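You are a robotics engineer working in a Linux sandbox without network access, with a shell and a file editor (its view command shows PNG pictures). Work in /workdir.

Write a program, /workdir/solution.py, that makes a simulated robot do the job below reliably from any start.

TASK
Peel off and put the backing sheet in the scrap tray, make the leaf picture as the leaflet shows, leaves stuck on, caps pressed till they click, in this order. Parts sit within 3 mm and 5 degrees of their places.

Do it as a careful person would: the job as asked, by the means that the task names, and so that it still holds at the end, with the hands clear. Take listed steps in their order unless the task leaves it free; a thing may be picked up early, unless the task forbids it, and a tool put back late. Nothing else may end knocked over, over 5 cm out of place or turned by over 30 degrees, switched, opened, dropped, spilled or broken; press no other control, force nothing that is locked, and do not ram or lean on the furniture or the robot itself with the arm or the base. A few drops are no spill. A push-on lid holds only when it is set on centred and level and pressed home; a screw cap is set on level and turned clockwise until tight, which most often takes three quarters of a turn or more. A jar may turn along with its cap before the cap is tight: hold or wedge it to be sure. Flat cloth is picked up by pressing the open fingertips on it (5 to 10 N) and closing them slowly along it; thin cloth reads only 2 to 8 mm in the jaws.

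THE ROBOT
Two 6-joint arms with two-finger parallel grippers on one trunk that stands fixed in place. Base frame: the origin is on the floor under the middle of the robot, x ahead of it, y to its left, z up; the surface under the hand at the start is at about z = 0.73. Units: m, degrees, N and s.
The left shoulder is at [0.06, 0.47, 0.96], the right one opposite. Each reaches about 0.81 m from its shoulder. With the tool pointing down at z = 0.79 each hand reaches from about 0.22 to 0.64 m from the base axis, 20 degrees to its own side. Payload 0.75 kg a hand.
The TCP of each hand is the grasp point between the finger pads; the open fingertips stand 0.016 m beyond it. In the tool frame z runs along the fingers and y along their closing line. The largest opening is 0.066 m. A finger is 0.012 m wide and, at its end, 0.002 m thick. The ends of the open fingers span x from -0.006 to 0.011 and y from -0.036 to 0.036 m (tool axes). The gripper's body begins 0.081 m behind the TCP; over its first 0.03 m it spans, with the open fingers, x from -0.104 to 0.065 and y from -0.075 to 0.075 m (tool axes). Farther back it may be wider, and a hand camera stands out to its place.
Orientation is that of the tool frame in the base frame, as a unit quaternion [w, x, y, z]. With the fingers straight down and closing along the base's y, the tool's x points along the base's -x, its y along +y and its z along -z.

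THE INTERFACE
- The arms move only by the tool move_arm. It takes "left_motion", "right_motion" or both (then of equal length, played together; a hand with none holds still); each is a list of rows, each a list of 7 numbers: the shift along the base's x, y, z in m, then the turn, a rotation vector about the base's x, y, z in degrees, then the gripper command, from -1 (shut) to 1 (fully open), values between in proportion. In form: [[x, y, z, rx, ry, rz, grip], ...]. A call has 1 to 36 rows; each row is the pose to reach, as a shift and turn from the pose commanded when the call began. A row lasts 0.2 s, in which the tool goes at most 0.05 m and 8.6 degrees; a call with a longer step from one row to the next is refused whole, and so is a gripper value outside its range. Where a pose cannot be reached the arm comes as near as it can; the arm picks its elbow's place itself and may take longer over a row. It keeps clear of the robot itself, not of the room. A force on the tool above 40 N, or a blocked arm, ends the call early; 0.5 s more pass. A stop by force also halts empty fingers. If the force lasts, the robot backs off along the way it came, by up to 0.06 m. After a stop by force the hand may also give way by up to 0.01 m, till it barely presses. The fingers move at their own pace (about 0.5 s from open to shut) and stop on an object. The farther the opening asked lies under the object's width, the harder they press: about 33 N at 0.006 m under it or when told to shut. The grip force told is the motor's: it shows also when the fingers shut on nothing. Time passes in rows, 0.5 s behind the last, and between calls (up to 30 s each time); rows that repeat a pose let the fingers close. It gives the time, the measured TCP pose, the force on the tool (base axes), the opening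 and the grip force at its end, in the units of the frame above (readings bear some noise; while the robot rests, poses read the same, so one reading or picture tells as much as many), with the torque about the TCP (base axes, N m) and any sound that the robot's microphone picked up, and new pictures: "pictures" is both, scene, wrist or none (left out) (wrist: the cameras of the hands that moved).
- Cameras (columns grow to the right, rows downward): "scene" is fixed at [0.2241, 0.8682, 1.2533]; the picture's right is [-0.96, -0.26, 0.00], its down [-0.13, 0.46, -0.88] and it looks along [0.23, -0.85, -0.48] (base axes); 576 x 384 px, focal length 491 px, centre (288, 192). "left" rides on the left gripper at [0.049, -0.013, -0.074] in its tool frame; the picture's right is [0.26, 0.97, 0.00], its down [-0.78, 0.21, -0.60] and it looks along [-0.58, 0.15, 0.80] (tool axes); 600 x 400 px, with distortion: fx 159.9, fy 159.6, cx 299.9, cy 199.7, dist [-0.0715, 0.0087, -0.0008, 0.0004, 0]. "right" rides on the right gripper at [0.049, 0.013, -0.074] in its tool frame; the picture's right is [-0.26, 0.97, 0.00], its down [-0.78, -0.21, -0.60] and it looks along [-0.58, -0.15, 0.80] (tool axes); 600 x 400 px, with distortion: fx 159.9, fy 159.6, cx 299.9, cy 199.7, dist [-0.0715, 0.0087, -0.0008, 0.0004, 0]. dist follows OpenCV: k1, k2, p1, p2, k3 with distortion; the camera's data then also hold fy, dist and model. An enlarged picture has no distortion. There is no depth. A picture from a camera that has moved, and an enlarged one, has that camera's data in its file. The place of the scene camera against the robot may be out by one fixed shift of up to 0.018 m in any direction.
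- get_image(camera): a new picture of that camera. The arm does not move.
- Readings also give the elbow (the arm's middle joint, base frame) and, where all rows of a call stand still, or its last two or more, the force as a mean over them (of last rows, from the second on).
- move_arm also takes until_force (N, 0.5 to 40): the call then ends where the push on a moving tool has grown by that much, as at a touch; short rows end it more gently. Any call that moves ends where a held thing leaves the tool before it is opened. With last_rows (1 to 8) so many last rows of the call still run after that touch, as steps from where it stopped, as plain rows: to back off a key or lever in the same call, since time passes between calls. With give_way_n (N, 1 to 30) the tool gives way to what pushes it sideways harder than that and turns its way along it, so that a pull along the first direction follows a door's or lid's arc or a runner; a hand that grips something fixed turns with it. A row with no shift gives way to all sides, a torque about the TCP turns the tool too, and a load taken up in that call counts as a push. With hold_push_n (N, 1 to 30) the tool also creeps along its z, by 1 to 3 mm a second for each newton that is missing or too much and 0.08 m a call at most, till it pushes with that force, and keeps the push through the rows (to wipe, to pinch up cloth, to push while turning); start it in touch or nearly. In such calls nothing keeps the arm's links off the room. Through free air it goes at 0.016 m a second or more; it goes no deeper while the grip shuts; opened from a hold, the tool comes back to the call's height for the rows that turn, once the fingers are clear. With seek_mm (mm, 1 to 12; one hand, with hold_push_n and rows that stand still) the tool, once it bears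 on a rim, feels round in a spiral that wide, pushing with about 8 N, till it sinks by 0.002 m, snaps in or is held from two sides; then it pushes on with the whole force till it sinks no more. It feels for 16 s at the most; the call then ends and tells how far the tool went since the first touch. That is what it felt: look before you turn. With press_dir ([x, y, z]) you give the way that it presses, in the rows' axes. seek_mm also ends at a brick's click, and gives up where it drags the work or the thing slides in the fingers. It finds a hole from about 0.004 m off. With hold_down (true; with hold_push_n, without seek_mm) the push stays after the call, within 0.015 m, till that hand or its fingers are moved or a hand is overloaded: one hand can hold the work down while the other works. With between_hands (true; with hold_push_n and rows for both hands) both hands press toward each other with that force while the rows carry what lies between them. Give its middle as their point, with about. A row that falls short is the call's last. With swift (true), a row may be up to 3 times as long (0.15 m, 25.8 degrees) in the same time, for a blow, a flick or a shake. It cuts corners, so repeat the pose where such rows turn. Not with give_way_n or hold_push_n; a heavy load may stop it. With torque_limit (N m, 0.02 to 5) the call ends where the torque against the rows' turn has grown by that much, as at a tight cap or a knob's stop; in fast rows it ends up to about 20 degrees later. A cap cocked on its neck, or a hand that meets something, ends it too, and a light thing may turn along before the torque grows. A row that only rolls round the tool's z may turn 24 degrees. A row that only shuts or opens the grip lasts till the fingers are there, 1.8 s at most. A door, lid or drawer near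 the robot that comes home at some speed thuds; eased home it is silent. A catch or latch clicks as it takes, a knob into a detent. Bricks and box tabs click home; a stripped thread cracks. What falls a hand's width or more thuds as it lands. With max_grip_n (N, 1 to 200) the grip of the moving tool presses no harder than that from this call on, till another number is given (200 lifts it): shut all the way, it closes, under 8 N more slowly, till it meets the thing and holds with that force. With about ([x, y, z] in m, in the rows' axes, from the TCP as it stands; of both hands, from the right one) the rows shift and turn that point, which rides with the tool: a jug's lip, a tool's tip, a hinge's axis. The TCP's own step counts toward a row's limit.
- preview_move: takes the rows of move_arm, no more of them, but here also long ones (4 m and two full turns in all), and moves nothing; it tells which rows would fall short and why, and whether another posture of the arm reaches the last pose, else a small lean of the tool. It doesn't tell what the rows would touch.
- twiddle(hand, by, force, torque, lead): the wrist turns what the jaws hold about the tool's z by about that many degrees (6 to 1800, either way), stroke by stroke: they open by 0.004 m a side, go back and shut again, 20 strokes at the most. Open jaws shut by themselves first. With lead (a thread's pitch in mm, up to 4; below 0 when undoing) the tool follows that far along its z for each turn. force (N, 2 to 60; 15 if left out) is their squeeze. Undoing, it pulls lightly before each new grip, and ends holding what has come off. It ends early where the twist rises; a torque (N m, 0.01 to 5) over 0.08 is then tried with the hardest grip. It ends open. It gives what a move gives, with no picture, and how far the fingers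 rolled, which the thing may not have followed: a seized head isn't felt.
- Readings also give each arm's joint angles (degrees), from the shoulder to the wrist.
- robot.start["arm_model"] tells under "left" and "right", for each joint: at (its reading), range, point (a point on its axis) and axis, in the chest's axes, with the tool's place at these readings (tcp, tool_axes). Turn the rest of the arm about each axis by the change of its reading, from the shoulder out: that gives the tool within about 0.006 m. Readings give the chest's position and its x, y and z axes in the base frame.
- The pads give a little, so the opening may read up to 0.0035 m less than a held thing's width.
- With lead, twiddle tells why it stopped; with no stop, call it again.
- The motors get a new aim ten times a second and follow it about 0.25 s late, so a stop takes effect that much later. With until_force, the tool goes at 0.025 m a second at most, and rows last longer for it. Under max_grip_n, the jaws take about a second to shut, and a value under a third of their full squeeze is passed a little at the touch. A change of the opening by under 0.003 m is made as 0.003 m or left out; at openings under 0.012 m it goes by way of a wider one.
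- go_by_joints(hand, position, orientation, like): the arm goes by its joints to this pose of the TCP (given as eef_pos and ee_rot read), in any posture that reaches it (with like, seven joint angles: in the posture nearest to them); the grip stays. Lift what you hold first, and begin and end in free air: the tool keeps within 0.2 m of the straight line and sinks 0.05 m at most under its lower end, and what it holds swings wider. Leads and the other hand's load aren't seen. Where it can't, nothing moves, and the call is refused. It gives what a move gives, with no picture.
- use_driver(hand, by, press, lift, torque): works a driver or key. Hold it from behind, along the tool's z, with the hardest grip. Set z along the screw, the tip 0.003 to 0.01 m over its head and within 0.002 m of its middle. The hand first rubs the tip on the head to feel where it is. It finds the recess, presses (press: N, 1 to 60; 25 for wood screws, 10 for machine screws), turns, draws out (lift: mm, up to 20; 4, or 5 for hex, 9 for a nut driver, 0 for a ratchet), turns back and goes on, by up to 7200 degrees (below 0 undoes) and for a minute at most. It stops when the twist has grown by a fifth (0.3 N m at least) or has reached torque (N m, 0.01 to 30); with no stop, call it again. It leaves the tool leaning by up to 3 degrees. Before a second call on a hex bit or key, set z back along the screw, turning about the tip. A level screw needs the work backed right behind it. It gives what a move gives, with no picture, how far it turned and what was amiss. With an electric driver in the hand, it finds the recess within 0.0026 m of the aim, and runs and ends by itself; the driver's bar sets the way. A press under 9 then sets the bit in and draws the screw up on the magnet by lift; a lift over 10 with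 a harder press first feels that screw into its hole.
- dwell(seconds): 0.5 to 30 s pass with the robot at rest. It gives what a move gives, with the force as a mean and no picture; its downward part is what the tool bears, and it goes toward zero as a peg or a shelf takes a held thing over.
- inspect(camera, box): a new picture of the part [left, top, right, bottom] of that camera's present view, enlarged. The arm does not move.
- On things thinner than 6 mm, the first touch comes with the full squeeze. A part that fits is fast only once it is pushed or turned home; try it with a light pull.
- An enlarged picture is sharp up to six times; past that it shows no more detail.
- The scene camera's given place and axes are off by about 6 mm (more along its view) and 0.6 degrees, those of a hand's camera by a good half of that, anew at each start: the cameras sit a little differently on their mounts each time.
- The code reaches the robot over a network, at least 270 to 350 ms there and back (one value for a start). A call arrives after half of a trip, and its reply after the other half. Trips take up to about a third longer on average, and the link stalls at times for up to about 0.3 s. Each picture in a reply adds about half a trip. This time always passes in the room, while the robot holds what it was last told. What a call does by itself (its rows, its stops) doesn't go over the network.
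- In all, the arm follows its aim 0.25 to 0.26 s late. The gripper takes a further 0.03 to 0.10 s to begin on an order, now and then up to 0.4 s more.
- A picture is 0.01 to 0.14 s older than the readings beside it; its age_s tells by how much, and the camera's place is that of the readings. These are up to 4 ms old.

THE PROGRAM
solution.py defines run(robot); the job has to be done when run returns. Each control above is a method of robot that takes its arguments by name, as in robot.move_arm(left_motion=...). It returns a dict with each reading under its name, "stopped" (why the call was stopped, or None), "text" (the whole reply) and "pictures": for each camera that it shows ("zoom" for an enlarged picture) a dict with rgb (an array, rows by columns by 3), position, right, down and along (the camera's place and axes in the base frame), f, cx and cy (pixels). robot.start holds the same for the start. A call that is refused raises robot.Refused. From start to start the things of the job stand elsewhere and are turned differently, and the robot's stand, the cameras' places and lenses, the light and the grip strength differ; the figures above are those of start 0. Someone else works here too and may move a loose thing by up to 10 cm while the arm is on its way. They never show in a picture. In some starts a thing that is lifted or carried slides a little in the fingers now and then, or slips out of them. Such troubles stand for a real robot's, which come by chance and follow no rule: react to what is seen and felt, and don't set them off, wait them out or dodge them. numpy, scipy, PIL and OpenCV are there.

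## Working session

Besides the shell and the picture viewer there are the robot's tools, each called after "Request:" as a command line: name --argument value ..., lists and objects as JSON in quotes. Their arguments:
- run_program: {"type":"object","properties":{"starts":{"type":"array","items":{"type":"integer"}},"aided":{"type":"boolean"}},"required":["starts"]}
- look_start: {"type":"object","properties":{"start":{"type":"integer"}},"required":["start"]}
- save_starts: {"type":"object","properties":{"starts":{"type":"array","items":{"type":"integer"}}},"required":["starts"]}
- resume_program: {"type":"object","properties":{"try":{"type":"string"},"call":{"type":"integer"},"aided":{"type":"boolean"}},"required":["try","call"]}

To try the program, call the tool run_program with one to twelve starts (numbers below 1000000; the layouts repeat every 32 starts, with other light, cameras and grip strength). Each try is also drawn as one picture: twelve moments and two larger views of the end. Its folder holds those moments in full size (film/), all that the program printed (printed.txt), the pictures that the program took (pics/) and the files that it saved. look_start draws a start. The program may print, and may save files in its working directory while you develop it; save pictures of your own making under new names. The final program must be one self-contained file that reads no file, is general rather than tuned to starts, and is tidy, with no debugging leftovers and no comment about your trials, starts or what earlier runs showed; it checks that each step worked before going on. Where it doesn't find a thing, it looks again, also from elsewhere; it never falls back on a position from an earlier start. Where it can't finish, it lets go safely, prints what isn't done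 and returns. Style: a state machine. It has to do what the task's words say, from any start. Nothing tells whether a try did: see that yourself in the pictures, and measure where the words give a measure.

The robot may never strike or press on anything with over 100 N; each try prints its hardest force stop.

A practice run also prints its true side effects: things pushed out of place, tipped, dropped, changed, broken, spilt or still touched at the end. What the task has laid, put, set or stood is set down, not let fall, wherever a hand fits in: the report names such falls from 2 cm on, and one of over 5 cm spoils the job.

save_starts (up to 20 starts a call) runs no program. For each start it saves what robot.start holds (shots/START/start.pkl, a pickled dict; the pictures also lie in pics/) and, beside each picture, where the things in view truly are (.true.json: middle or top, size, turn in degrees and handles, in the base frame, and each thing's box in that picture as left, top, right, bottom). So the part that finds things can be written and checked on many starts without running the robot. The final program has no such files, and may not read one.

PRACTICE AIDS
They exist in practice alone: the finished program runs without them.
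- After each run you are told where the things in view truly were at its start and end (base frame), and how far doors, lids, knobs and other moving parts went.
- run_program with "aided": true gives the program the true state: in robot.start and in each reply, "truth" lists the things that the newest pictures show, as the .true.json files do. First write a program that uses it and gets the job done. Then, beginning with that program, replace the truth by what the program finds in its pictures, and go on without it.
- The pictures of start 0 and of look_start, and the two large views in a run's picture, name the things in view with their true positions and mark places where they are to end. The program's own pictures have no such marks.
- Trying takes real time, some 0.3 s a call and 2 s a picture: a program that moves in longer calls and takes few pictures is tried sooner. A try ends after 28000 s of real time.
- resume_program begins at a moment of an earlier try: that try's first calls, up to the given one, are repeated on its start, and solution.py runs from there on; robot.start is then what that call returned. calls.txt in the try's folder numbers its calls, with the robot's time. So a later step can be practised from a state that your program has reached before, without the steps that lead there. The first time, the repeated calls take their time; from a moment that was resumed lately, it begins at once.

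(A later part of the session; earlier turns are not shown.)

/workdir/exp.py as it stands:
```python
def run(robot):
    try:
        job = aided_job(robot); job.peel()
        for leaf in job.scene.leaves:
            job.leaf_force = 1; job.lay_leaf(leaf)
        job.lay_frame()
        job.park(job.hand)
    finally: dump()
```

```bash
cd /workdir && ls && wc -l src/*.py dbg.py exp.py lab.py && cat build.sh && cat src/a_geom.py src/b_vision.py
```

```text
__pycache__
build.sh
dbg.py
dev.py
dev2.py
exp.py
fing.py
lab.py
masks.pkl
mont.py
pics
runs
shots
sim.py
solution.py
src
start0
t1.py
t10.py
t11.py
t12.py
t2.py
t3.py
t4.py
t5.py
t6.py
t7.py
t8.py
t9.py
tab.py
trk.py
vis.py
  129 src/a_geom.py
  241 src/b_vision.py
  223 src/c_parts.py
  211 src/d_hand.py
   50 src/e_plan.py
   33 src/f_scene.py
  166 src/g_job.py
   56 dbg.py
    8 exp.py
   42 lab.py
 1159 total
#!/bin/bash
cd /workdir; python - "$@" <<'P'
import sys,glob
parts=[open(f).read().strip('\n') for f in sorted(glob.glob('src/[a-y]_*.py'))+sys.argv[1:]]
open('solution.py','w').write('\n\n\n'.join(parts)+'\n')
P
python -m py_compile solution.py
import cv2
import numpy as np
from scipy.ndimage import gaussian_filter1d, maximum_filter, uniform_filter
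from scipy.spatial.transform import Rotation

MM = 0.001
DEG = np.pi / 180
UP = np.array([0.0, 0.0, 1.0])


# ---------------------------------------------------------------- geometry

def turn(vector):
    """Rotation matrix of a rotation vector (radians)."""
    return cv2.Rodrigues(np.asarray(vector, float))[0]


def turn_of(matrix):
    return Rotation.from_matrix(matrix).as_rotvec()


def unit(v):
    v = np.asarray(v, float)
    return v / np.maximum(np.linalg.norm(v, axis=-1, keepdims=True), 1e-12)


def norm(v):
    return float(np.linalg.norm(v))


def wrap(angle, period=2 * np.pi):
    return (angle + period / 2) % period - period / 2


def bearing(v):
    return float(np.arctan2(v[1], v[0]))


def along(angle):
    return np.array([np.cos(angle), np.sin(angle), 0.0])


class Pose:
    """A place and an orientation; a @ b composes, pose(points) transforms."""

    def __init__(self, p=(0, 0, 0), R=None):
        self.p = np.array(p, float)
        self.R = np.eye(3) if R is None else np.array(R, float)

    @staticmethod
    def flat(x, y, z, yaw=0.0):
        return Pose((x, y, z), turn(UP * yaw))

    def __matmul__(self, other):
        return Pose(self.p + self.R @ other.p, self.R @ other.R)

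    def __call__(self, points):
        return np.asarray(points, float) @ self.R.T + self.p

    def __sub__(self, other):
        """The shift and turn, in outer axes, that bring other here."""
        return np.r_[self.p - other.p, turn_of(self.R @ other.R.T)]

    def inverse(self):
        return Pose(-self.R.T @ self.p, self.R.T)

    def moved(self, twist):
        return Pose(self.p + twist[:3], turn(twist[3:]) @ self.R)

    def shifted(self, shift):
        return Pose(self.p + shift, self.R)

    def raised(self, height):
        return self.shifted(UP * height)

    @property
    def yaw(self):
        return bearing(self.R[:, 0])

    @property
    def lean(self):
        """Angle between the z axis and the vertical."""
        return float(np.arccos(np.clip(self.R[2, 2], -1, 1)))


# ---------------------------------------------------------------- the arm

SHOULDER = {"left": np.array([0.06, 0.47, 0.96]), "right": np.array([0.06, -0.47, 0.96])}
UPPER_ARM = np.array([0.06, 0.0, 0.3])
FOREARM = 0.3
HAND_LENGTH = 0.1998
POINTING_DOWN = np.diag([-1.0, 1.0, -1.0])


def tool_axes(heading, tilt=0.0):
    """Fingers down, closing line level, then leaning by tilt toward heading."""
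    return turn(UP * heading) @ turn([0, -tilt, 0]) @ POINTING_DOWN


def wrist_of(pose):
    return pose.p - HAND_LENGTH * pose.R[:, 2]


def joints_of(side, pose):
    """Waist, shoulder, elbow and the three wrist angles that give a tool pose."""
    w = wrist_of(pose) - SHOULDER[side]
    upper = norm(UPPER_ARM)
    span = np.clip(norm(w), 0.05, upper + FOREARM - 1e-7)
    line = np.arctan2(np.hypot(w[0], w[1]), w[2])
    at_shoulder = np.arccos((upper ** 2 + span ** 2 - FOREARM ** 2) / (2 * upper * span))
    at_wrist = np.arccos((FOREARM ** 2 + span ** 2 - upper ** 2) / (2 * FOREARM * span))
    shoulder = line - at_shoulder - np.arctan2(UPPER_ARM[0], UPPER_ARM[2])
    forearm = line + at_wrist
    m = (turn(UP * bearing(w)) @ turn([0, forearm, 0])).T @ pose.R
    return np.array([bearing(w), shoulder, forearm - shoulder, np.arctan2(m[1, 2], m[0, 2]),
                     np.arccos(np.clip(m[2, 2], -1, 1)), np.arctan2(m[2, 1], -m[2, 0])])


def chain_of(side, q):
    """Tool pose at the joint angles q, and the twist of the tool per radian of each joint."""
    axes = ([0, 0, 1], [0, 1, 0], [0, 1, 0], [0, 0, 1], [0, 1, 0], [0, 0, 1])
    links = ([0, 0, 0], UPPER_ARM, [0, 0, FOREARM], [0, 0, 0], [0, 0, 0], [0, 0, HAND_LENGTH])
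    pose, hinges = Pose(SHOULDER[side]), []
    for angle, axis, link in zip(q, axes, links):
        hinges.append((pose.p, pose.R @ axis))
        pose = pose @ Pose(R=turn(np.multiply(axis, angle))) @ Pose(link)
    return pose, np.array([np.r_[np.cross(a, pose.p - p), a] for p, a in hinges]).T


# ---------------------------------------------------------------- pictures

def without_specks(image, width):
    size = int(width / 2) * 2 + 1
    return cv2.morphologyEx(image, cv2.MORPH_OPEN, cv2.getStructuringElement(cv2.MORPH_ELLIPSE, (size, size)))


class View:
    """One picture with its lens; pose is the camera's (x right, y down, z along)."""

    def __init__(self, picture, pose=None):
        self.rgb = picture["rgb"]
        self.colour = self.rgb.astype(np.float32)
        self.focal = np.array([picture["f"], picture.get("fy", picture["f"])], float)
        self.centre = np.array([picture["cx"], picture["cy"]], float) - 0.5
        self.dist = np.array(picture.get("dist", np.zeros(5)), float)
        self.size = np.array(self.rgb.shape[1::-1])
        u, _, v = np.linalg.svd(np.array([picture["right"], picture["down"], picture["along"]]).T)
        self.told = Pose(picture["position"], u @ v)
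        self.pose = pose or self.told
        self.hidden = np.zeros(self.rgb.shape[:2], np.uint8)

    def _bend(self, x, y):
        k1, k2, p1, p2, k3 = self.dist
        r2 = x * x + y * y
        return (1 + r2 * (k1 + r2 * (k2 + r2 * k3)), 2 * p1 * x * y + p2 * (r2 + 2 * x * x),
                p1 * (r2 + 2 * y * y) + 2 * p2 * x * y)

    def pixels_of(self, local):
        """Pixels of points given in the camera's own frame."""
        z = np.maximum(local[..., 2], np.maximum(np.hypot(local[..., 0], local[..., 1]) / 3.2, 1e-6))
        x, y = local[..., 0] / z, local[..., 1] / z
        k, dx, dy = self._bend(x, y)
        return np.stack([x * k + dx, y * k + dy], -1) * self.focal + self.centre

    def project(self, points):
        return self.pixels_of(self.pose.inverse()(points))

    def rays(self, pixels):
        seen = (np.asarray(pixels, float) - self.centre) / self.focal
        x, y = seen[..., 0], seen[..., 1]
        for _ in range(25):
            k, dx, dy = self._bend(x, y)
            x, y = (seen[..., 0] - dx) / k, (seen[..., 1] - dy) / k
        return np.stack([x, y, np.ones_like(x)], -1) @ self.pose.R.T

    def on_level(self, pixels, z):
        rays = self.rays(pixels)
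        return self.pose.p + rays * ((z - self.pose.p[2]) / np.minimum(rays[..., 2:], -1e-3))

    def shows(self, pixels, margin=3):
        ok = np.all((pixels >= margin) & (pixels <= self.size - 1 - margin), axis=-1)
        at = np.clip(pixels, 0, self.size - 1).astype(int)
        return ok & (self.hidden[at[..., 1], at[..., 0]] == 0)

    def sample(self, pixels, speck=0):
        """Colours at the pixels, with light specks up to this many pixels wide taken out."""
        at = pixels.astype(np.float32)
        return cv2.remap(without_specks(self.colour, speck), at[..., 0], at[..., 1], cv2.INTER_LINEAR,
                         borderMode=cv2.BORDER_REPLICATE)

    def hide(self, corners, margin=0.002):
        """Masks the convex body with these corners."""
        local = self.pose.inverse()(corners)
        steps = np.linspace(0, 1, 7)[:, None, None, None]
        pixels = self.pixels_of(local[:, None] * steps + local[None] * (1 - steps)).reshape(-1, 2)
        hull = cv2.convexHull(np.clip(pixels, -3000, 3000).astype(np.int32))
        cv2.fillConvexPoly(self.hidden, hull, 1)
        width = 2 * margin * self.focal[0] / max(np.linalg.norm(local, axis=1).mean(), 0.08)
        cv2.polylines(self.hidden, [hull], True, 1, max(1, int(width)))


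class Edges:
    """Points on a body's visible edges, with their direction and outward side.

    The colour, weighted by contrast, grows outward across the edge."""

    def __init__(self, points, tangents, outward, contrast):
        self.points = np.asarray(points, float).reshape(-1, 3)
        self.tangents, self.outward, self.contrast = (
            np.broadcast_to(np.asarray(a, float), self.points.shape) for a in (tangents, outward, contrast))

    def parts(self):
        return self.points, self.tangents, self.outward, self.contrast

    def __add__(self, other):
        return Edges(*(np.vstack(pair) for pair in zip(self.parts(), other.parts())))

    def __getitem__(self, keep):
        return Edges(*(a[keep] for a in self.parts()))

    def placed(self, pose):
        return Edges(pose(self.points), self.tangents @ pose.R.T, self.outward @ pose.R.T, self.contrast)


class Body:
    """Something with a pose to be fitted; spread holds the twists (columns) of one standard deviation.

    shape(eye) gives its edges, in its own frame, as they are seen from eye. Light markings on it are up to
    speck wide."""

    speck = 0.0

    def __init__(self, pose, spread=None, shape=None):
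        self.pose = pose
        self.spread = np.zeros((6, 0)) if spread is None else spread
        self.shape = shape
        self.support = 0.0
        self.in_sight = 0

    def loosen(self, spread):
        axes, sizes, _ = np.linalg.svd(np.hstack([self.spread, spread]), full_matrices=False)
        self.spread = (axes * sizes)[:, sizes > 1e-7]

    def covers(self, points, eye):
        """Which of the points it hides from the eye."""
        return np.zeros(len(points), bool)

    def edges_in(self, view, others=()):
        edges = self.shape(self.pose.inverse()(view.pose.p)).placed(self.pose)
        local = view.pose.inverse()(edges.points)
        edges = edges[(local[:, 2] > 0.01) & view.shows(view.pixels_of(local))]
        for other in others:
            if other is not self and len(edges.points):
                edges = edges[~other.covers(edges.points, view.pose.p)]
        return edges

    @property
    def match(self):
        """The share of the edges in sight that were found."""
        return self.support / max(self.in_sight, 1)

    @property
    def doubt(self):
        """Standard deviation of each of the six coordinates."""
        return np.linalg.norm(self.spread, axis=1)


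def spread_of(shift=0.0, angle=0.0):
    """Spread with independent shifts along and turns about the outer axes."""
    sigma = np.r_[np.broadcast_to(shift, 3), np.broadcast_to(angle, 3)]
    return np.diag(sigma)[:, sigma > 0]


def lying(shift, yaw):
    return spread_of((shift, shift, 0), (0, 0, yaw))


def edge_candidates(view, pixels, normals, contrast, reach, speck):
    """The four best steps in colour along each normal: their offsets (pixels) and strengths (0 to 1)."""
    offsets = np.arange(-reach - 3, reach + 3.01, 0.5)
    line = pixels[:, None] + offsets[:, None] * normals[:, None]
    aside = 1.2 * np.c_[-normals[:, 1], normals[:, 0]][:, None]
    colours = sum(np.split(view.sample(np.vstack([line - aside, line, line + aside]), speck), 3)) / 3
    slope = gaussian_filter1d(colours, 1.8, axis=1, order=1)
    step = 6 * (slope * contrast[:, None]).sum(-1)
    strength = (6 * slope / (gaussian_filter1d(colours, 3.0, axis=1) + 12) * contrast[:, None]).sum(-1)
    before, here, after = step[:, 5:-7], step[:, 6:-6], step[:, 7:-5]
    peak = (here >= before) & (here > after) & (here > 4) & view.shows(line[:, 6:-6], 1)
    where = offsets[6:-6] + 0.25 * (before - after) / np.minimum(before - 2 * here + after, -1e-6)
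    strength = np.where(peak & (strength[:, 6:-6] > 0.08), strength[:, 6:-6], 0)
    best = np.argsort(-strength, axis=1)[:, :4]
    strength = np.take_along_axis(strength, best, 1)
    strength = np.minimum(strength / np.maximum(0.3, 0.6 * strength[:, :1]), 1)
    return np.take_along_axis(where, best, 1), strength


def fit_edges(views, bodies, carrier=None, screens=(), tries=24):
    """Moves the bodies, and the carrier of the cameras, till their edges lie on those in the views.

    Their poses and spreads are the prior and become the result; screens only hide. Returns the coordinates
    of the carrier's correction along its prior spread, and their covariance."""
    carrier = carrier or Body(Pose())
    everyone = [carrier] + list(bodies)
    priors = [b.pose for b in everyone]
    mounts = [carrier.pose.inverse() @ v.pose for v in views]
    ends = np.cumsum([0] + [b.spread.shape[1] for b in everyone])
    slots = [slice(a, b) for a, b in zip(ends, ends[1:])]
    z, covariance = np.zeros(ends[-1]), np.eye(ends[-1])
    rng = np.random.default_rng(0)

    def place():
        for body, prior, slot in zip(everyone, priors, slots):
            body.pose = prior.moved(body.spread @ z[slot])
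        for view, mount in zip(views, mounts):
            view.pose = carrier.pose @ mount

    def measure(view, index, narrowing):
        body = everyone[index]
        edges = body.edges_in(view, [*bodies, *screens])
        if len(edges.points) == 0:
            return None
        pixels = view.project(edges.points)
        per_metre = np.stack([view.project(edges.points + 1e-5 * e) - pixels for e in np.eye(3)], -1) / 1e-5
        tangents = unit(np.einsum("nij,nj->ni", per_metre, edges.tangents))
        normals = np.c_[tangents[:, 1], -tangents[:, 0]]
        normals *= np.sign(np.einsum("ni,nij,nj->n", normals, per_metre, edges.outward) + 1e-12)[:, None]
        pull = np.einsum("ni,nij->nj", normals, per_metre)
        rows = np.zeros((len(pixels), len(z)))
        for who, sign in ((0, -1), (index, 1)):
            arm = edges.points - everyone[who].pose.p
            rows[:, slots[who]] = sign * np.c_[pull, np.cross(arm, pull)] @ everyone[who].spread
        reach = np.clip(2.5 * narrowing * np.linalg.norm(rows, axis=1), 3, 70)
        scale = np.linalg.norm(pull, axis=1)
        where, strength = edge_candidates(view, pixels, normals, edges.contrast, int(reach.max()),
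                                          body.speck * np.median(scale))
        strength = strength * (np.abs(where) <= reach[:, None])
        grain = np.maximum(np.clip(view.focal[0] / 700, 0.7, 1.3), scale * (0.0002 + body.speck / 10))
        return rows, where, strength, reach, grain, np.full(len(pixels), index)

    for body in bodies:
        body.support, body.in_sight = 0.0, 0
    for narrowing in (1.0, 0.25, 0.0):
        found = [measure(v, i, narrowing) for v in views for i in range(1, len(everyone))]
        found = [f for f in found if f]
        if not found:
            break
        rows, where, strength, reach, grain, owner = (np.concatenate(a) for a in zip(*found))
        each = np.arange(len(rows))

        def descend(step):
            for share in (1 / 3, 1 / 4, 1 / 6, 1 / 9, 1 / 14, 1 / 24, 0, 0):
                scale = np.maximum(reach * share, grain)
                fits = strength / (1 + ((where - (rows @ step)[:, None]) / scale[:, None]) ** 2) ** 2
                pick = fits.argmax(1)
                weighted = rows.T * (fits[each, pick] / scale ** 2 / 2)
                information = weighted @ rows + np.eye(len(z))
                step = np.linalg.solve(information, weighted @ where[each, pick] - z)
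            return fits[each, pick].sum() - 0.5 * (z + step) @ (z + step), step, information, fits[each, pick]

        starts = [np.zeros(len(z))] + [0.9 * rng.normal(size=len(z)) for _ in range(tries * (narrowing == 1))]
        _, step, information, fits = max((descend(s) for s in starts), key=lambda result: result[0])
        z, covariance = z + step, np.linalg.inv(information)
        place()
        for index, body in enumerate(everyone):
            body.support, body.in_sight = float(fits[owner == index].sum()), int((owner == index).sum())
    for body, slot in zip(everyone, slots):
        body.spread = body.spread @ np.linalg.cholesky(covariance[slot, slot])
    return z[slots[0]], covariance[slots[0], slots[0]]
```

```bash
cd /workdir && cat src/c_parts.py src/e_plan.py src/f_scene.py
```

```text
# ---------------------------------------------------------------- the parts

DARK_INSIDE = np.array([0.4, 0.4, 0.2])
FOIL_INSIDE = np.array([0.4, 0.0, -1.0])
LESS_RED_INSIDE = np.array([0.9, 0.1, 0.0])
WHITE_INSIDE = np.array([-0.9, 0.0, -0.1])

TABLE_Z = 0.730
BOARD_Z = 0.739
MAT_HALF = 0.105
PANEL_Z = 0.746
PANEL_HALF = 0.092
PANEL_THICK = 0.006
PIN_AT = 0.083
PIN_RADIUS = 0.0023
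PIN_HEIGHT = 0.015
SHEET_HALF = 0.077
TAB_AT = np.array([-0.056, -0.056, 0.0])
TAB_LEAN = 10 * DEG
TRAY_HALF = 0.1
TRAY_RIM_Z = 0.759
TRAY_FLOOR_Z = 0.743
FRAME_THICK = 0.008
BAR_HALF = 0.006
WINDOW_HALF = 0.035
WINDOW_AT = BAR_HALF + WINDOW_HALF
LEAF_THICK = 0.006
LEAF_WALL = 0.003
LEAF_STAND_Z = 0.747
CAP_RADIUS = 0.0075
CAP_HEIGHT = 0.012
CORNERS = np.array([(1, 1), (1, -1), (-1, 1), (-1, -1)], float)

NARROW_LEAF = MM * np.array([
    (-21.4, -17.8), (-22.4, -14.5), (-23.7, -9.6), (-22.2, -7), (-21, -1.8), (-21.7, 0), (-25.8, 1.6), (-17.8, 5.4),
    (-18, 6.8), (-20, 7.1), (-27.8, 5.6), (-28, 6.6), (-25.2, 8.2), (-19.7, 9.4), (-14.8, 9), (-15, 17.6),
    (-8.2, 19.2), (-0.4, 24), (4.8, 25), (5.6, 21.9), (6.4, 21.4), (12.6, 21.6), (19.2, 23), (18.2, 20),
    (23.8, 15.6), (28, 13.6), (23.5, 10.3), (22, 6.4), (14.8, 4.2), (14.1, 3.2), (19.7, -0.4), (22.2, -2.6),
    (22.3, -5.7), (24, -9.2), (23.8, -13.4), (12.2, -15), (4.9, -12), (4.3, -13.1), (3.4, -21.4), (1.9, -25),
    (-6.2, -22.4), (-8.8, -23.2), (-13.1, -14), (-17, -16.2), (-20, -18.2)])
BROAD_LEAF = MM * np.array([
    (10.2, -27.7), (2.4, -27), (-0.6, -27.8), (-2.9, -23.1), (-7.4, -19), (-8.2, -20), (-9.7, -26), (-13.2, -13.8),
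    (-20.9, -15.2), (-24.4, -14.8), (-26, -13), (-19.6, -12.8), (-15, -11.2), (-19.4, -10.4), (-25, -8.5),
    (-24.8, -7.3), (-22, -6), (-21.6, -4), (-26.4, 3.2), (-25.8, 6.7), (-26.1, 12.5), (-23.7, 11.4), (-18.8, 10.6),
    (-15.8, 20.5), (-13.6, 20.1), (-5.4, 27.9), (-3.5, 23.8), (-0.8, 20.7), (-1.2, 12.3), (3.1, 16), (7.6, 19.5),
    (10.5, 17.8), (16.6, 18.5), (17.6, 14.3), (16.9, 11.6), (17.3, 7.7), (11, 0.8), (11.2, -0.6), (14.7, -0.3),
    (19.6, -1.2), (23, -4.8), (25.8, -5.4), (26.4, -6.8), (21.2, -12.6), (18.9, -14), (18.9, -15.4), (20.7, -17.8),
    (10.4, -18.4), (8.1, -19.5), (8.2, -21.6)])

# The leaflet's picture, in its order: colour, outline, window of the frame, turn.
DESIGN = (("red", NARROW_LEAF, (1, 1), 25 * DEG),
          ("green", BROAD_LEAF, (1, -1), -25 * DEG),
          ("orange", BROAD_LEAF[::-1] * [1, -1], (-1, 1), 40 * DEG),
          ("purple", NARROW_LEAF[::-1] * [1, -1], (-1, -1), -35 * DEG))


def polygon_edges(corners, contrast, step=0.0018):
    """Edges along a clockwise polygon at z = 0."""
    pieces = []
    corners = np.c_[corners, np.zeros(len(corners))]
    for start, end in zip(corners, np.roll(corners, -1, 0)):
        count, tangent = int(norm(end - start) / step), unit(end - start)
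        shares = (np.arange(count)[:, None] + 0.5) / max(count, 1)
        pieces.append(Edges(start + (end - start) * shares, tangent, np.cross(UP, tangent), contrast))
    return sum(pieces[1:], pieces[0])


def square_edges(half, z, contrast, step=0.004, corner=0.003, centre=(0, 0)):
    run = np.linspace(corner - half, half - corner, int(2 * (half - corner) / step) + 1)[:, None]
    sides = [Edges(np.r_[centre, z] + half * along(a) + run * along(a + np.pi / 2), along(a + np.pi / 2), along(a),
                   contrast) for a in np.arange(4) * np.pi / 2]
    return sum(sides[1:], sides[0])


def crossing(points, eye, z):
    """Where the lines of sight through the points cross the level z."""
    drop = points[:, 2:] - eye[2]
    return (eye + (points - eye) * (z - eye[2]) / np.where(np.abs(drop) < 1e-6, -1e-6, drop))[:, :2]


class Part(Body):
    """A flat thing. Its origin is the middle of its top, which lies at rest_z; wall is how much of its sides shows."""

    half = thick = wall = rest_z = 0.0
    symmetry = np.pi / 2

    def __init__(self, name, outline):
        super().__init__(None, None, self.silhouette)
        self.name, self.outline = name, outline

    def clearance(self, xy):
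        """Distance of points, in its own frame, from its outline; below zero inside."""
        return np.abs(xy).max(-1) - self.half

    def silhouette(self, eye):
        edges = self.outline
        facing = ((eye - edges.points) * edges.outward).sum(1) > 0
        points = edges.points - UP * self.wall * facing[:, None]
        clear = np.ones(len(points), bool)
        for depth in (0, self.wall / 2, self.wall):
            clear &= self.clearance(crossing(points + 0.0007 * edges.outward, eye, -depth)) > 0
        return Edges(points, edges.tangents, edges.outward, edges.contrast)[clear]

    def covers(self, points, eye):
        points, eye = self.pose.inverse()(points), self.pose.inverse()(eye)
        hidden = np.zeros(len(points), bool)
        for z in (0, -self.thick / 2, -self.thick):
            hidden |= (points[:, 2] < z + 0.001) & (self.clearance(crossing(points, eye, z)) < 0.003)
        return hidden

    def corners(self, margin=0.0):
        return self.pose(np.c_[CORNERS * (self.half + margin), np.zeros(4)])


class Mat(Part):
    half, rest_z = MAT_HALF, PANEL_Z - PANEL_THICK - 0.0002

    def __init__(self):
        super().__init__("mat", square_edges(self.half, 0, LESS_RED_INSIDE))

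    def covers(self, points, eye):
        return np.zeros(len(points), bool)


class Panel(Part):
    half, thick, rest_z = PANEL_HALF, PANEL_THICK, PANEL_Z

    def __init__(self):
        super().__init__("panel", square_edges(self.half, 0, FOIL_INSIDE, 0.003))


class Sheet(Part):
    half, rest_z = SHEET_HALF, TRAY_FLOOR_Z + 0.0005

    def __init__(self):
        super().__init__("backing sheet", square_edges(self.half, 0, WHITE_INSIDE, corner=0.008))


class Tray(Part):
    half, rest_z = TRAY_HALF, TRAY_RIM_Z
    thick = wall = TRAY_RIM_Z - BOARD_Z

    def __init__(self):
        super().__init__("scrap tray", square_edges(self.half, 0, LESS_RED_INSIDE, corner=0.016))

    def covers(self, points, eye):
        return super().covers(points, eye) & (self.clearance(self.pose.inverse()(points)[:, :2]) > 0)


class Frame(Part):
    half, rest_z = PANEL_HALF, BOARD_Z + FRAME_THICK
    thick = wall = FRAME_THICK

    def __init__(self):
        edges = square_edges(self.half, 0, DARK_INSIDE)
        for corner in CORNERS:
            window = square_edges(WINDOW_HALF, 0, DARK_INSIDE, corner=0.006, centre=corner * WINDOW_AT)
            edges += Edges(window.points, window.tangents, -window.outward, DARK_INSIDE)
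        super().__init__("frame", edges)

    def clearance(self, xy):
        return np.maximum(super().clearance(xy), WINDOW_HALF - np.abs(np.abs(xy) - WINDOW_AT).max(-1))


class Leaf(Part):
    half, thick, wall, rest_z = 0.03, LEAF_THICK, LEAF_WALL, LEAF_STAND_Z + LEAF_THICK
    symmetry, speck, cell = 2 * np.pi, 0.004, 0.0002

    def __init__(self, colour, polygon, window, yaw):
        super().__init__(f"{colour} leaf", polygon_edges(polygon, DARK_INSIDE))
        self.colour, self.polygon = colour, polygon
        self.place = Pose.flat(*np.multiply(window, WINDOW_AT), LEAF_THICK, yaw)
        inside = cv2.fillPoly(np.zeros((400, 400), np.uint8), [np.round(polygon / self.cell + 200).astype(np.int32)], 1)
        self.distances = self.cell * (cv2.distanceTransform(1 - inside, cv2.DIST_L2, 5)
                                      - cv2.distanceTransform(inside, cv2.DIST_L2, 5))

    def clearance(self, xy):
        cells = np.round(xy / self.cell + 200)
        inner = np.clip(cells, 0, 399).astype(int)
        return self.distances[inner[..., 1], inner[..., 0]] + self.cell * np.linalg.norm(cells - inner, axis=-1)


# ---------------------------------------------------------------- the gripper

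OPENING = 0.066
FINGER_TIP = np.array([0.0034, 0.0, 0.016])
TIP_HALF = 0.0048
PAD = np.array([(0.0215, 0, -0.046), (0.0082, 0, 0.016), (-0.0014, 0, 0.016), (-0.023, 0, -0.046)])


def finger_shape(gap):
    """The edges of both fingertips that stand against the background, in the tool frame."""
    front, back = FINGER_TIP + [TIP_HALF, gap / 2, 0], FINGER_TIP + [-TIP_HALF, gap / 2, 0]
    lines = ((front, back - front, (0, -1, 1), np.linspace(0.2, 0.8, 6)),
             (back, 0.03 * np.array([-0.345, 0.093, -1]), (-0.5, -1, 0), np.linspace(0.1, 1, 12)),
             (front + [0, 0.0022, 0], 0.03 * np.array([0.207, 0.424, -1]), (1, 0.5, 0.5), np.linspace(0.08, 0.8, 12)))
    edges = [Edges((start + np.outer(shares, run)) * mirror, unit(run) * mirror, unit(outward) * mirror, DARK_INSIDE)
             for start, run, outward, shares in lines for mirror in ([1, 1, 1], [1, -1, 1])]
    return lambda eye: sum(edges[1:], edges[0])


def finger_solids(gap):
    """Convex pieces that cover both fingers, in the tool frame."""
    blade = [(0.0082, 0, 0.016), (0.0082, 0.0022, 0.016), (-0.0014, 0, 0.016), (-0.0014, 0.0022, 0.016),
             (0.0215, 0.003, -0.046), (0.0215, 0.029, -0.046), (-0.023, 0.006, -0.046), (-0.023, 0.029, -0.046)]
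    root = [(x, y, z) for x, z in ((0.018, -0.033), (0.0275, -0.038), (0.031, -0.048), (0.022, -0.072),
                                   (-0.028, -0.072), (-0.022, -0.043)) for y in (0.003, 0.03)]
    return [(np.array(piece) + [0, gap / 2, 0]) * [1, side, 1] for piece in (blade, root) for side in (1, -1)]


def tips_at(point, heading, tilt=0.0):
    """The tool pose that puts the middle of the fingertips at the point."""
    axes = tool_axes(heading, tilt)
    return Pose(point - axes @ FINGER_TIP, axes)


def pads_at(point, heading, tilt, depth):
    """The tool pose that centres the pads on the point, with their lowest corner this far under it."""
    x, _, z = (PAD @ tool_axes(0, tilt).T).T
    z, lowest = z - z.min(), z.argmin()
    middle = (np.interp(depth, z[lowest::-1], x[lowest::-1]) + np.interp(depth, z[lowest:], x[lowest:])) / 2
    axes = tool_axes(heading, tilt)
    return Pose(point - UP * depth - along(heading) * (middle - x[lowest]) - axes @ PAD[lowest], axes)
# ---------------------------------------------------------------- ways to hold things

TILTS = np.arange(0, 43, 6) * DEG
CARRY = 0.027


class Grasp:
    """How a hand takes a part: tool is the pose of the tool in the frame of the part."""

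    def __init__(self, hand, tool, cost):
        self.hand, self.tool, self.cost = hand, tool, cost


def effort(hand, *poses):
    """How awkward the worst of these tool poses is for the arm; from 1 on it is out of reach."""
    return max(max(hand.strain(pose), (abs(heading_of(pose)) / DEG - 80) / 50,
                   0.3 * (np.pi - pose.lean) / TILTS[-1]) for pose in poses)


def best_grasp(hands, holds, *places):
    """The hand and hold (tool pose, cost) that suit all these poses of the part best."""
    return min((Grasp(hand, tool, cost + effort(hand, *(place @ tool for place in places)))
                for hand in hands for tool, cost in holds), key=lambda grasp: grasp.cost)


def leaf_holds(leaf):
    """Holds between two opposite tips of the leaf, which stay firm when the fingers come a little off."""
    edges = polygon_edges(leaf.polygon, 0, 0.0002)
    angles, offsets, band = np.arange(0, 180, 2) * DEG, np.arange(-18, 18.1, 0.5) * MM, 0.0047
    slopes, middles = np.zeros((2, len(angles), len(offsets)))
    for row, angle in enumerate(angles):
        points, outward = edges.points @ turn(UP * angle), edges.outward @ turn(UP * angle)
        on_pad = np.abs(points[:, 0] - offsets[:, None]) < band
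        touches = [np.where(on_pad, side * points[:, 1], -1).argmax(1) for side in (1, -1)]
        line = unit(points[touches[0]] - points[touches[1]])
        for touch, side in zip(touches, (1, -1)):
            at_rim = np.abs(points[touch, 0] - offsets) > band - 0.0003
            normal = np.where(at_rim[:, None], outward[touch], [0, side, 0])
            slopes[row] = np.maximum(slopes[row], np.arccos(np.clip(side * (normal * line).sum(1), -1, 1)))
        middles[row] = (points[touches[0], 1] + points[touches[1], 1]) / 2
    costs = (0.3 * maximum_filter(slopes, (3, 9)) + 0.7 * uniform_filter(slopes, (5, 11))) + 8 * np.abs(offsets)
    best = np.argwhere((costs == -maximum_filter(-costs, (7, 15))) & (costs < 0.42))
    return [(pads_at(turn(UP * angles[row]) @ [offsets[column], middles[row, column], -0.0015], angles[row] - flip,
                     tilt, 0.0029), costs[row, column]) for row, column in best for flip in (0, np.pi) for tilt in TILTS]


def frame_holds():
    """Holds across a bar of the frame, short of its middle."""
    return [(pads_at(-along(heading) * offset - UP * 0.003, heading, tilt, 0.0035), 4 * offset)
            for heading in np.arange(4) * np.pi / 2 for offset in (0.018, 0.03, 0.045, 0.06) for tilt in TILTS]
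# ---------------------------------------------------------------- what lies where

FOUND = 0.45


class Scene:
    """The parts of the job. Those in loose lie in the open at a known place; they are checked in every picture."""

    def __init__(self):
        self.mat, self.panel, self.sheet, self.tray, self.frame = Mat(), Panel(), Sheet(), Tray(), Frame()
        self.leaves = [Leaf(*row) for row in DESIGN]
        self.loose = []

    def lay(self, part, pose, shift=0.003, yaw=3 * DEG):
        part.pose, part.spread = pose, lying(shift, yaw)
        if part not in self.loose:
            self.loose.append(part)

    def look(self, hand, focus=None):
        """Updates the hand, what it holds and all that it sees; focus holds points to be enlarged."""
        views = [hand.picture()]
        if focus is not None:
            views.append(hand.zoom(focus))
        held = [hand.held] if hand.held else []
        for part in held:
            part.pose, part.spread = hand.pose @ hand.hold, part.slack
            fit_edges(views, held)
            if part.match > FOUND:
                hand.hold = hand.pose.inverse() @ part.pose
        for part in self.loose:
            part.loosen(lying(0.0003, 0.2 * DEG))
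        hand.fit(views, [self.mat, *self.loose], held)
        return views
```

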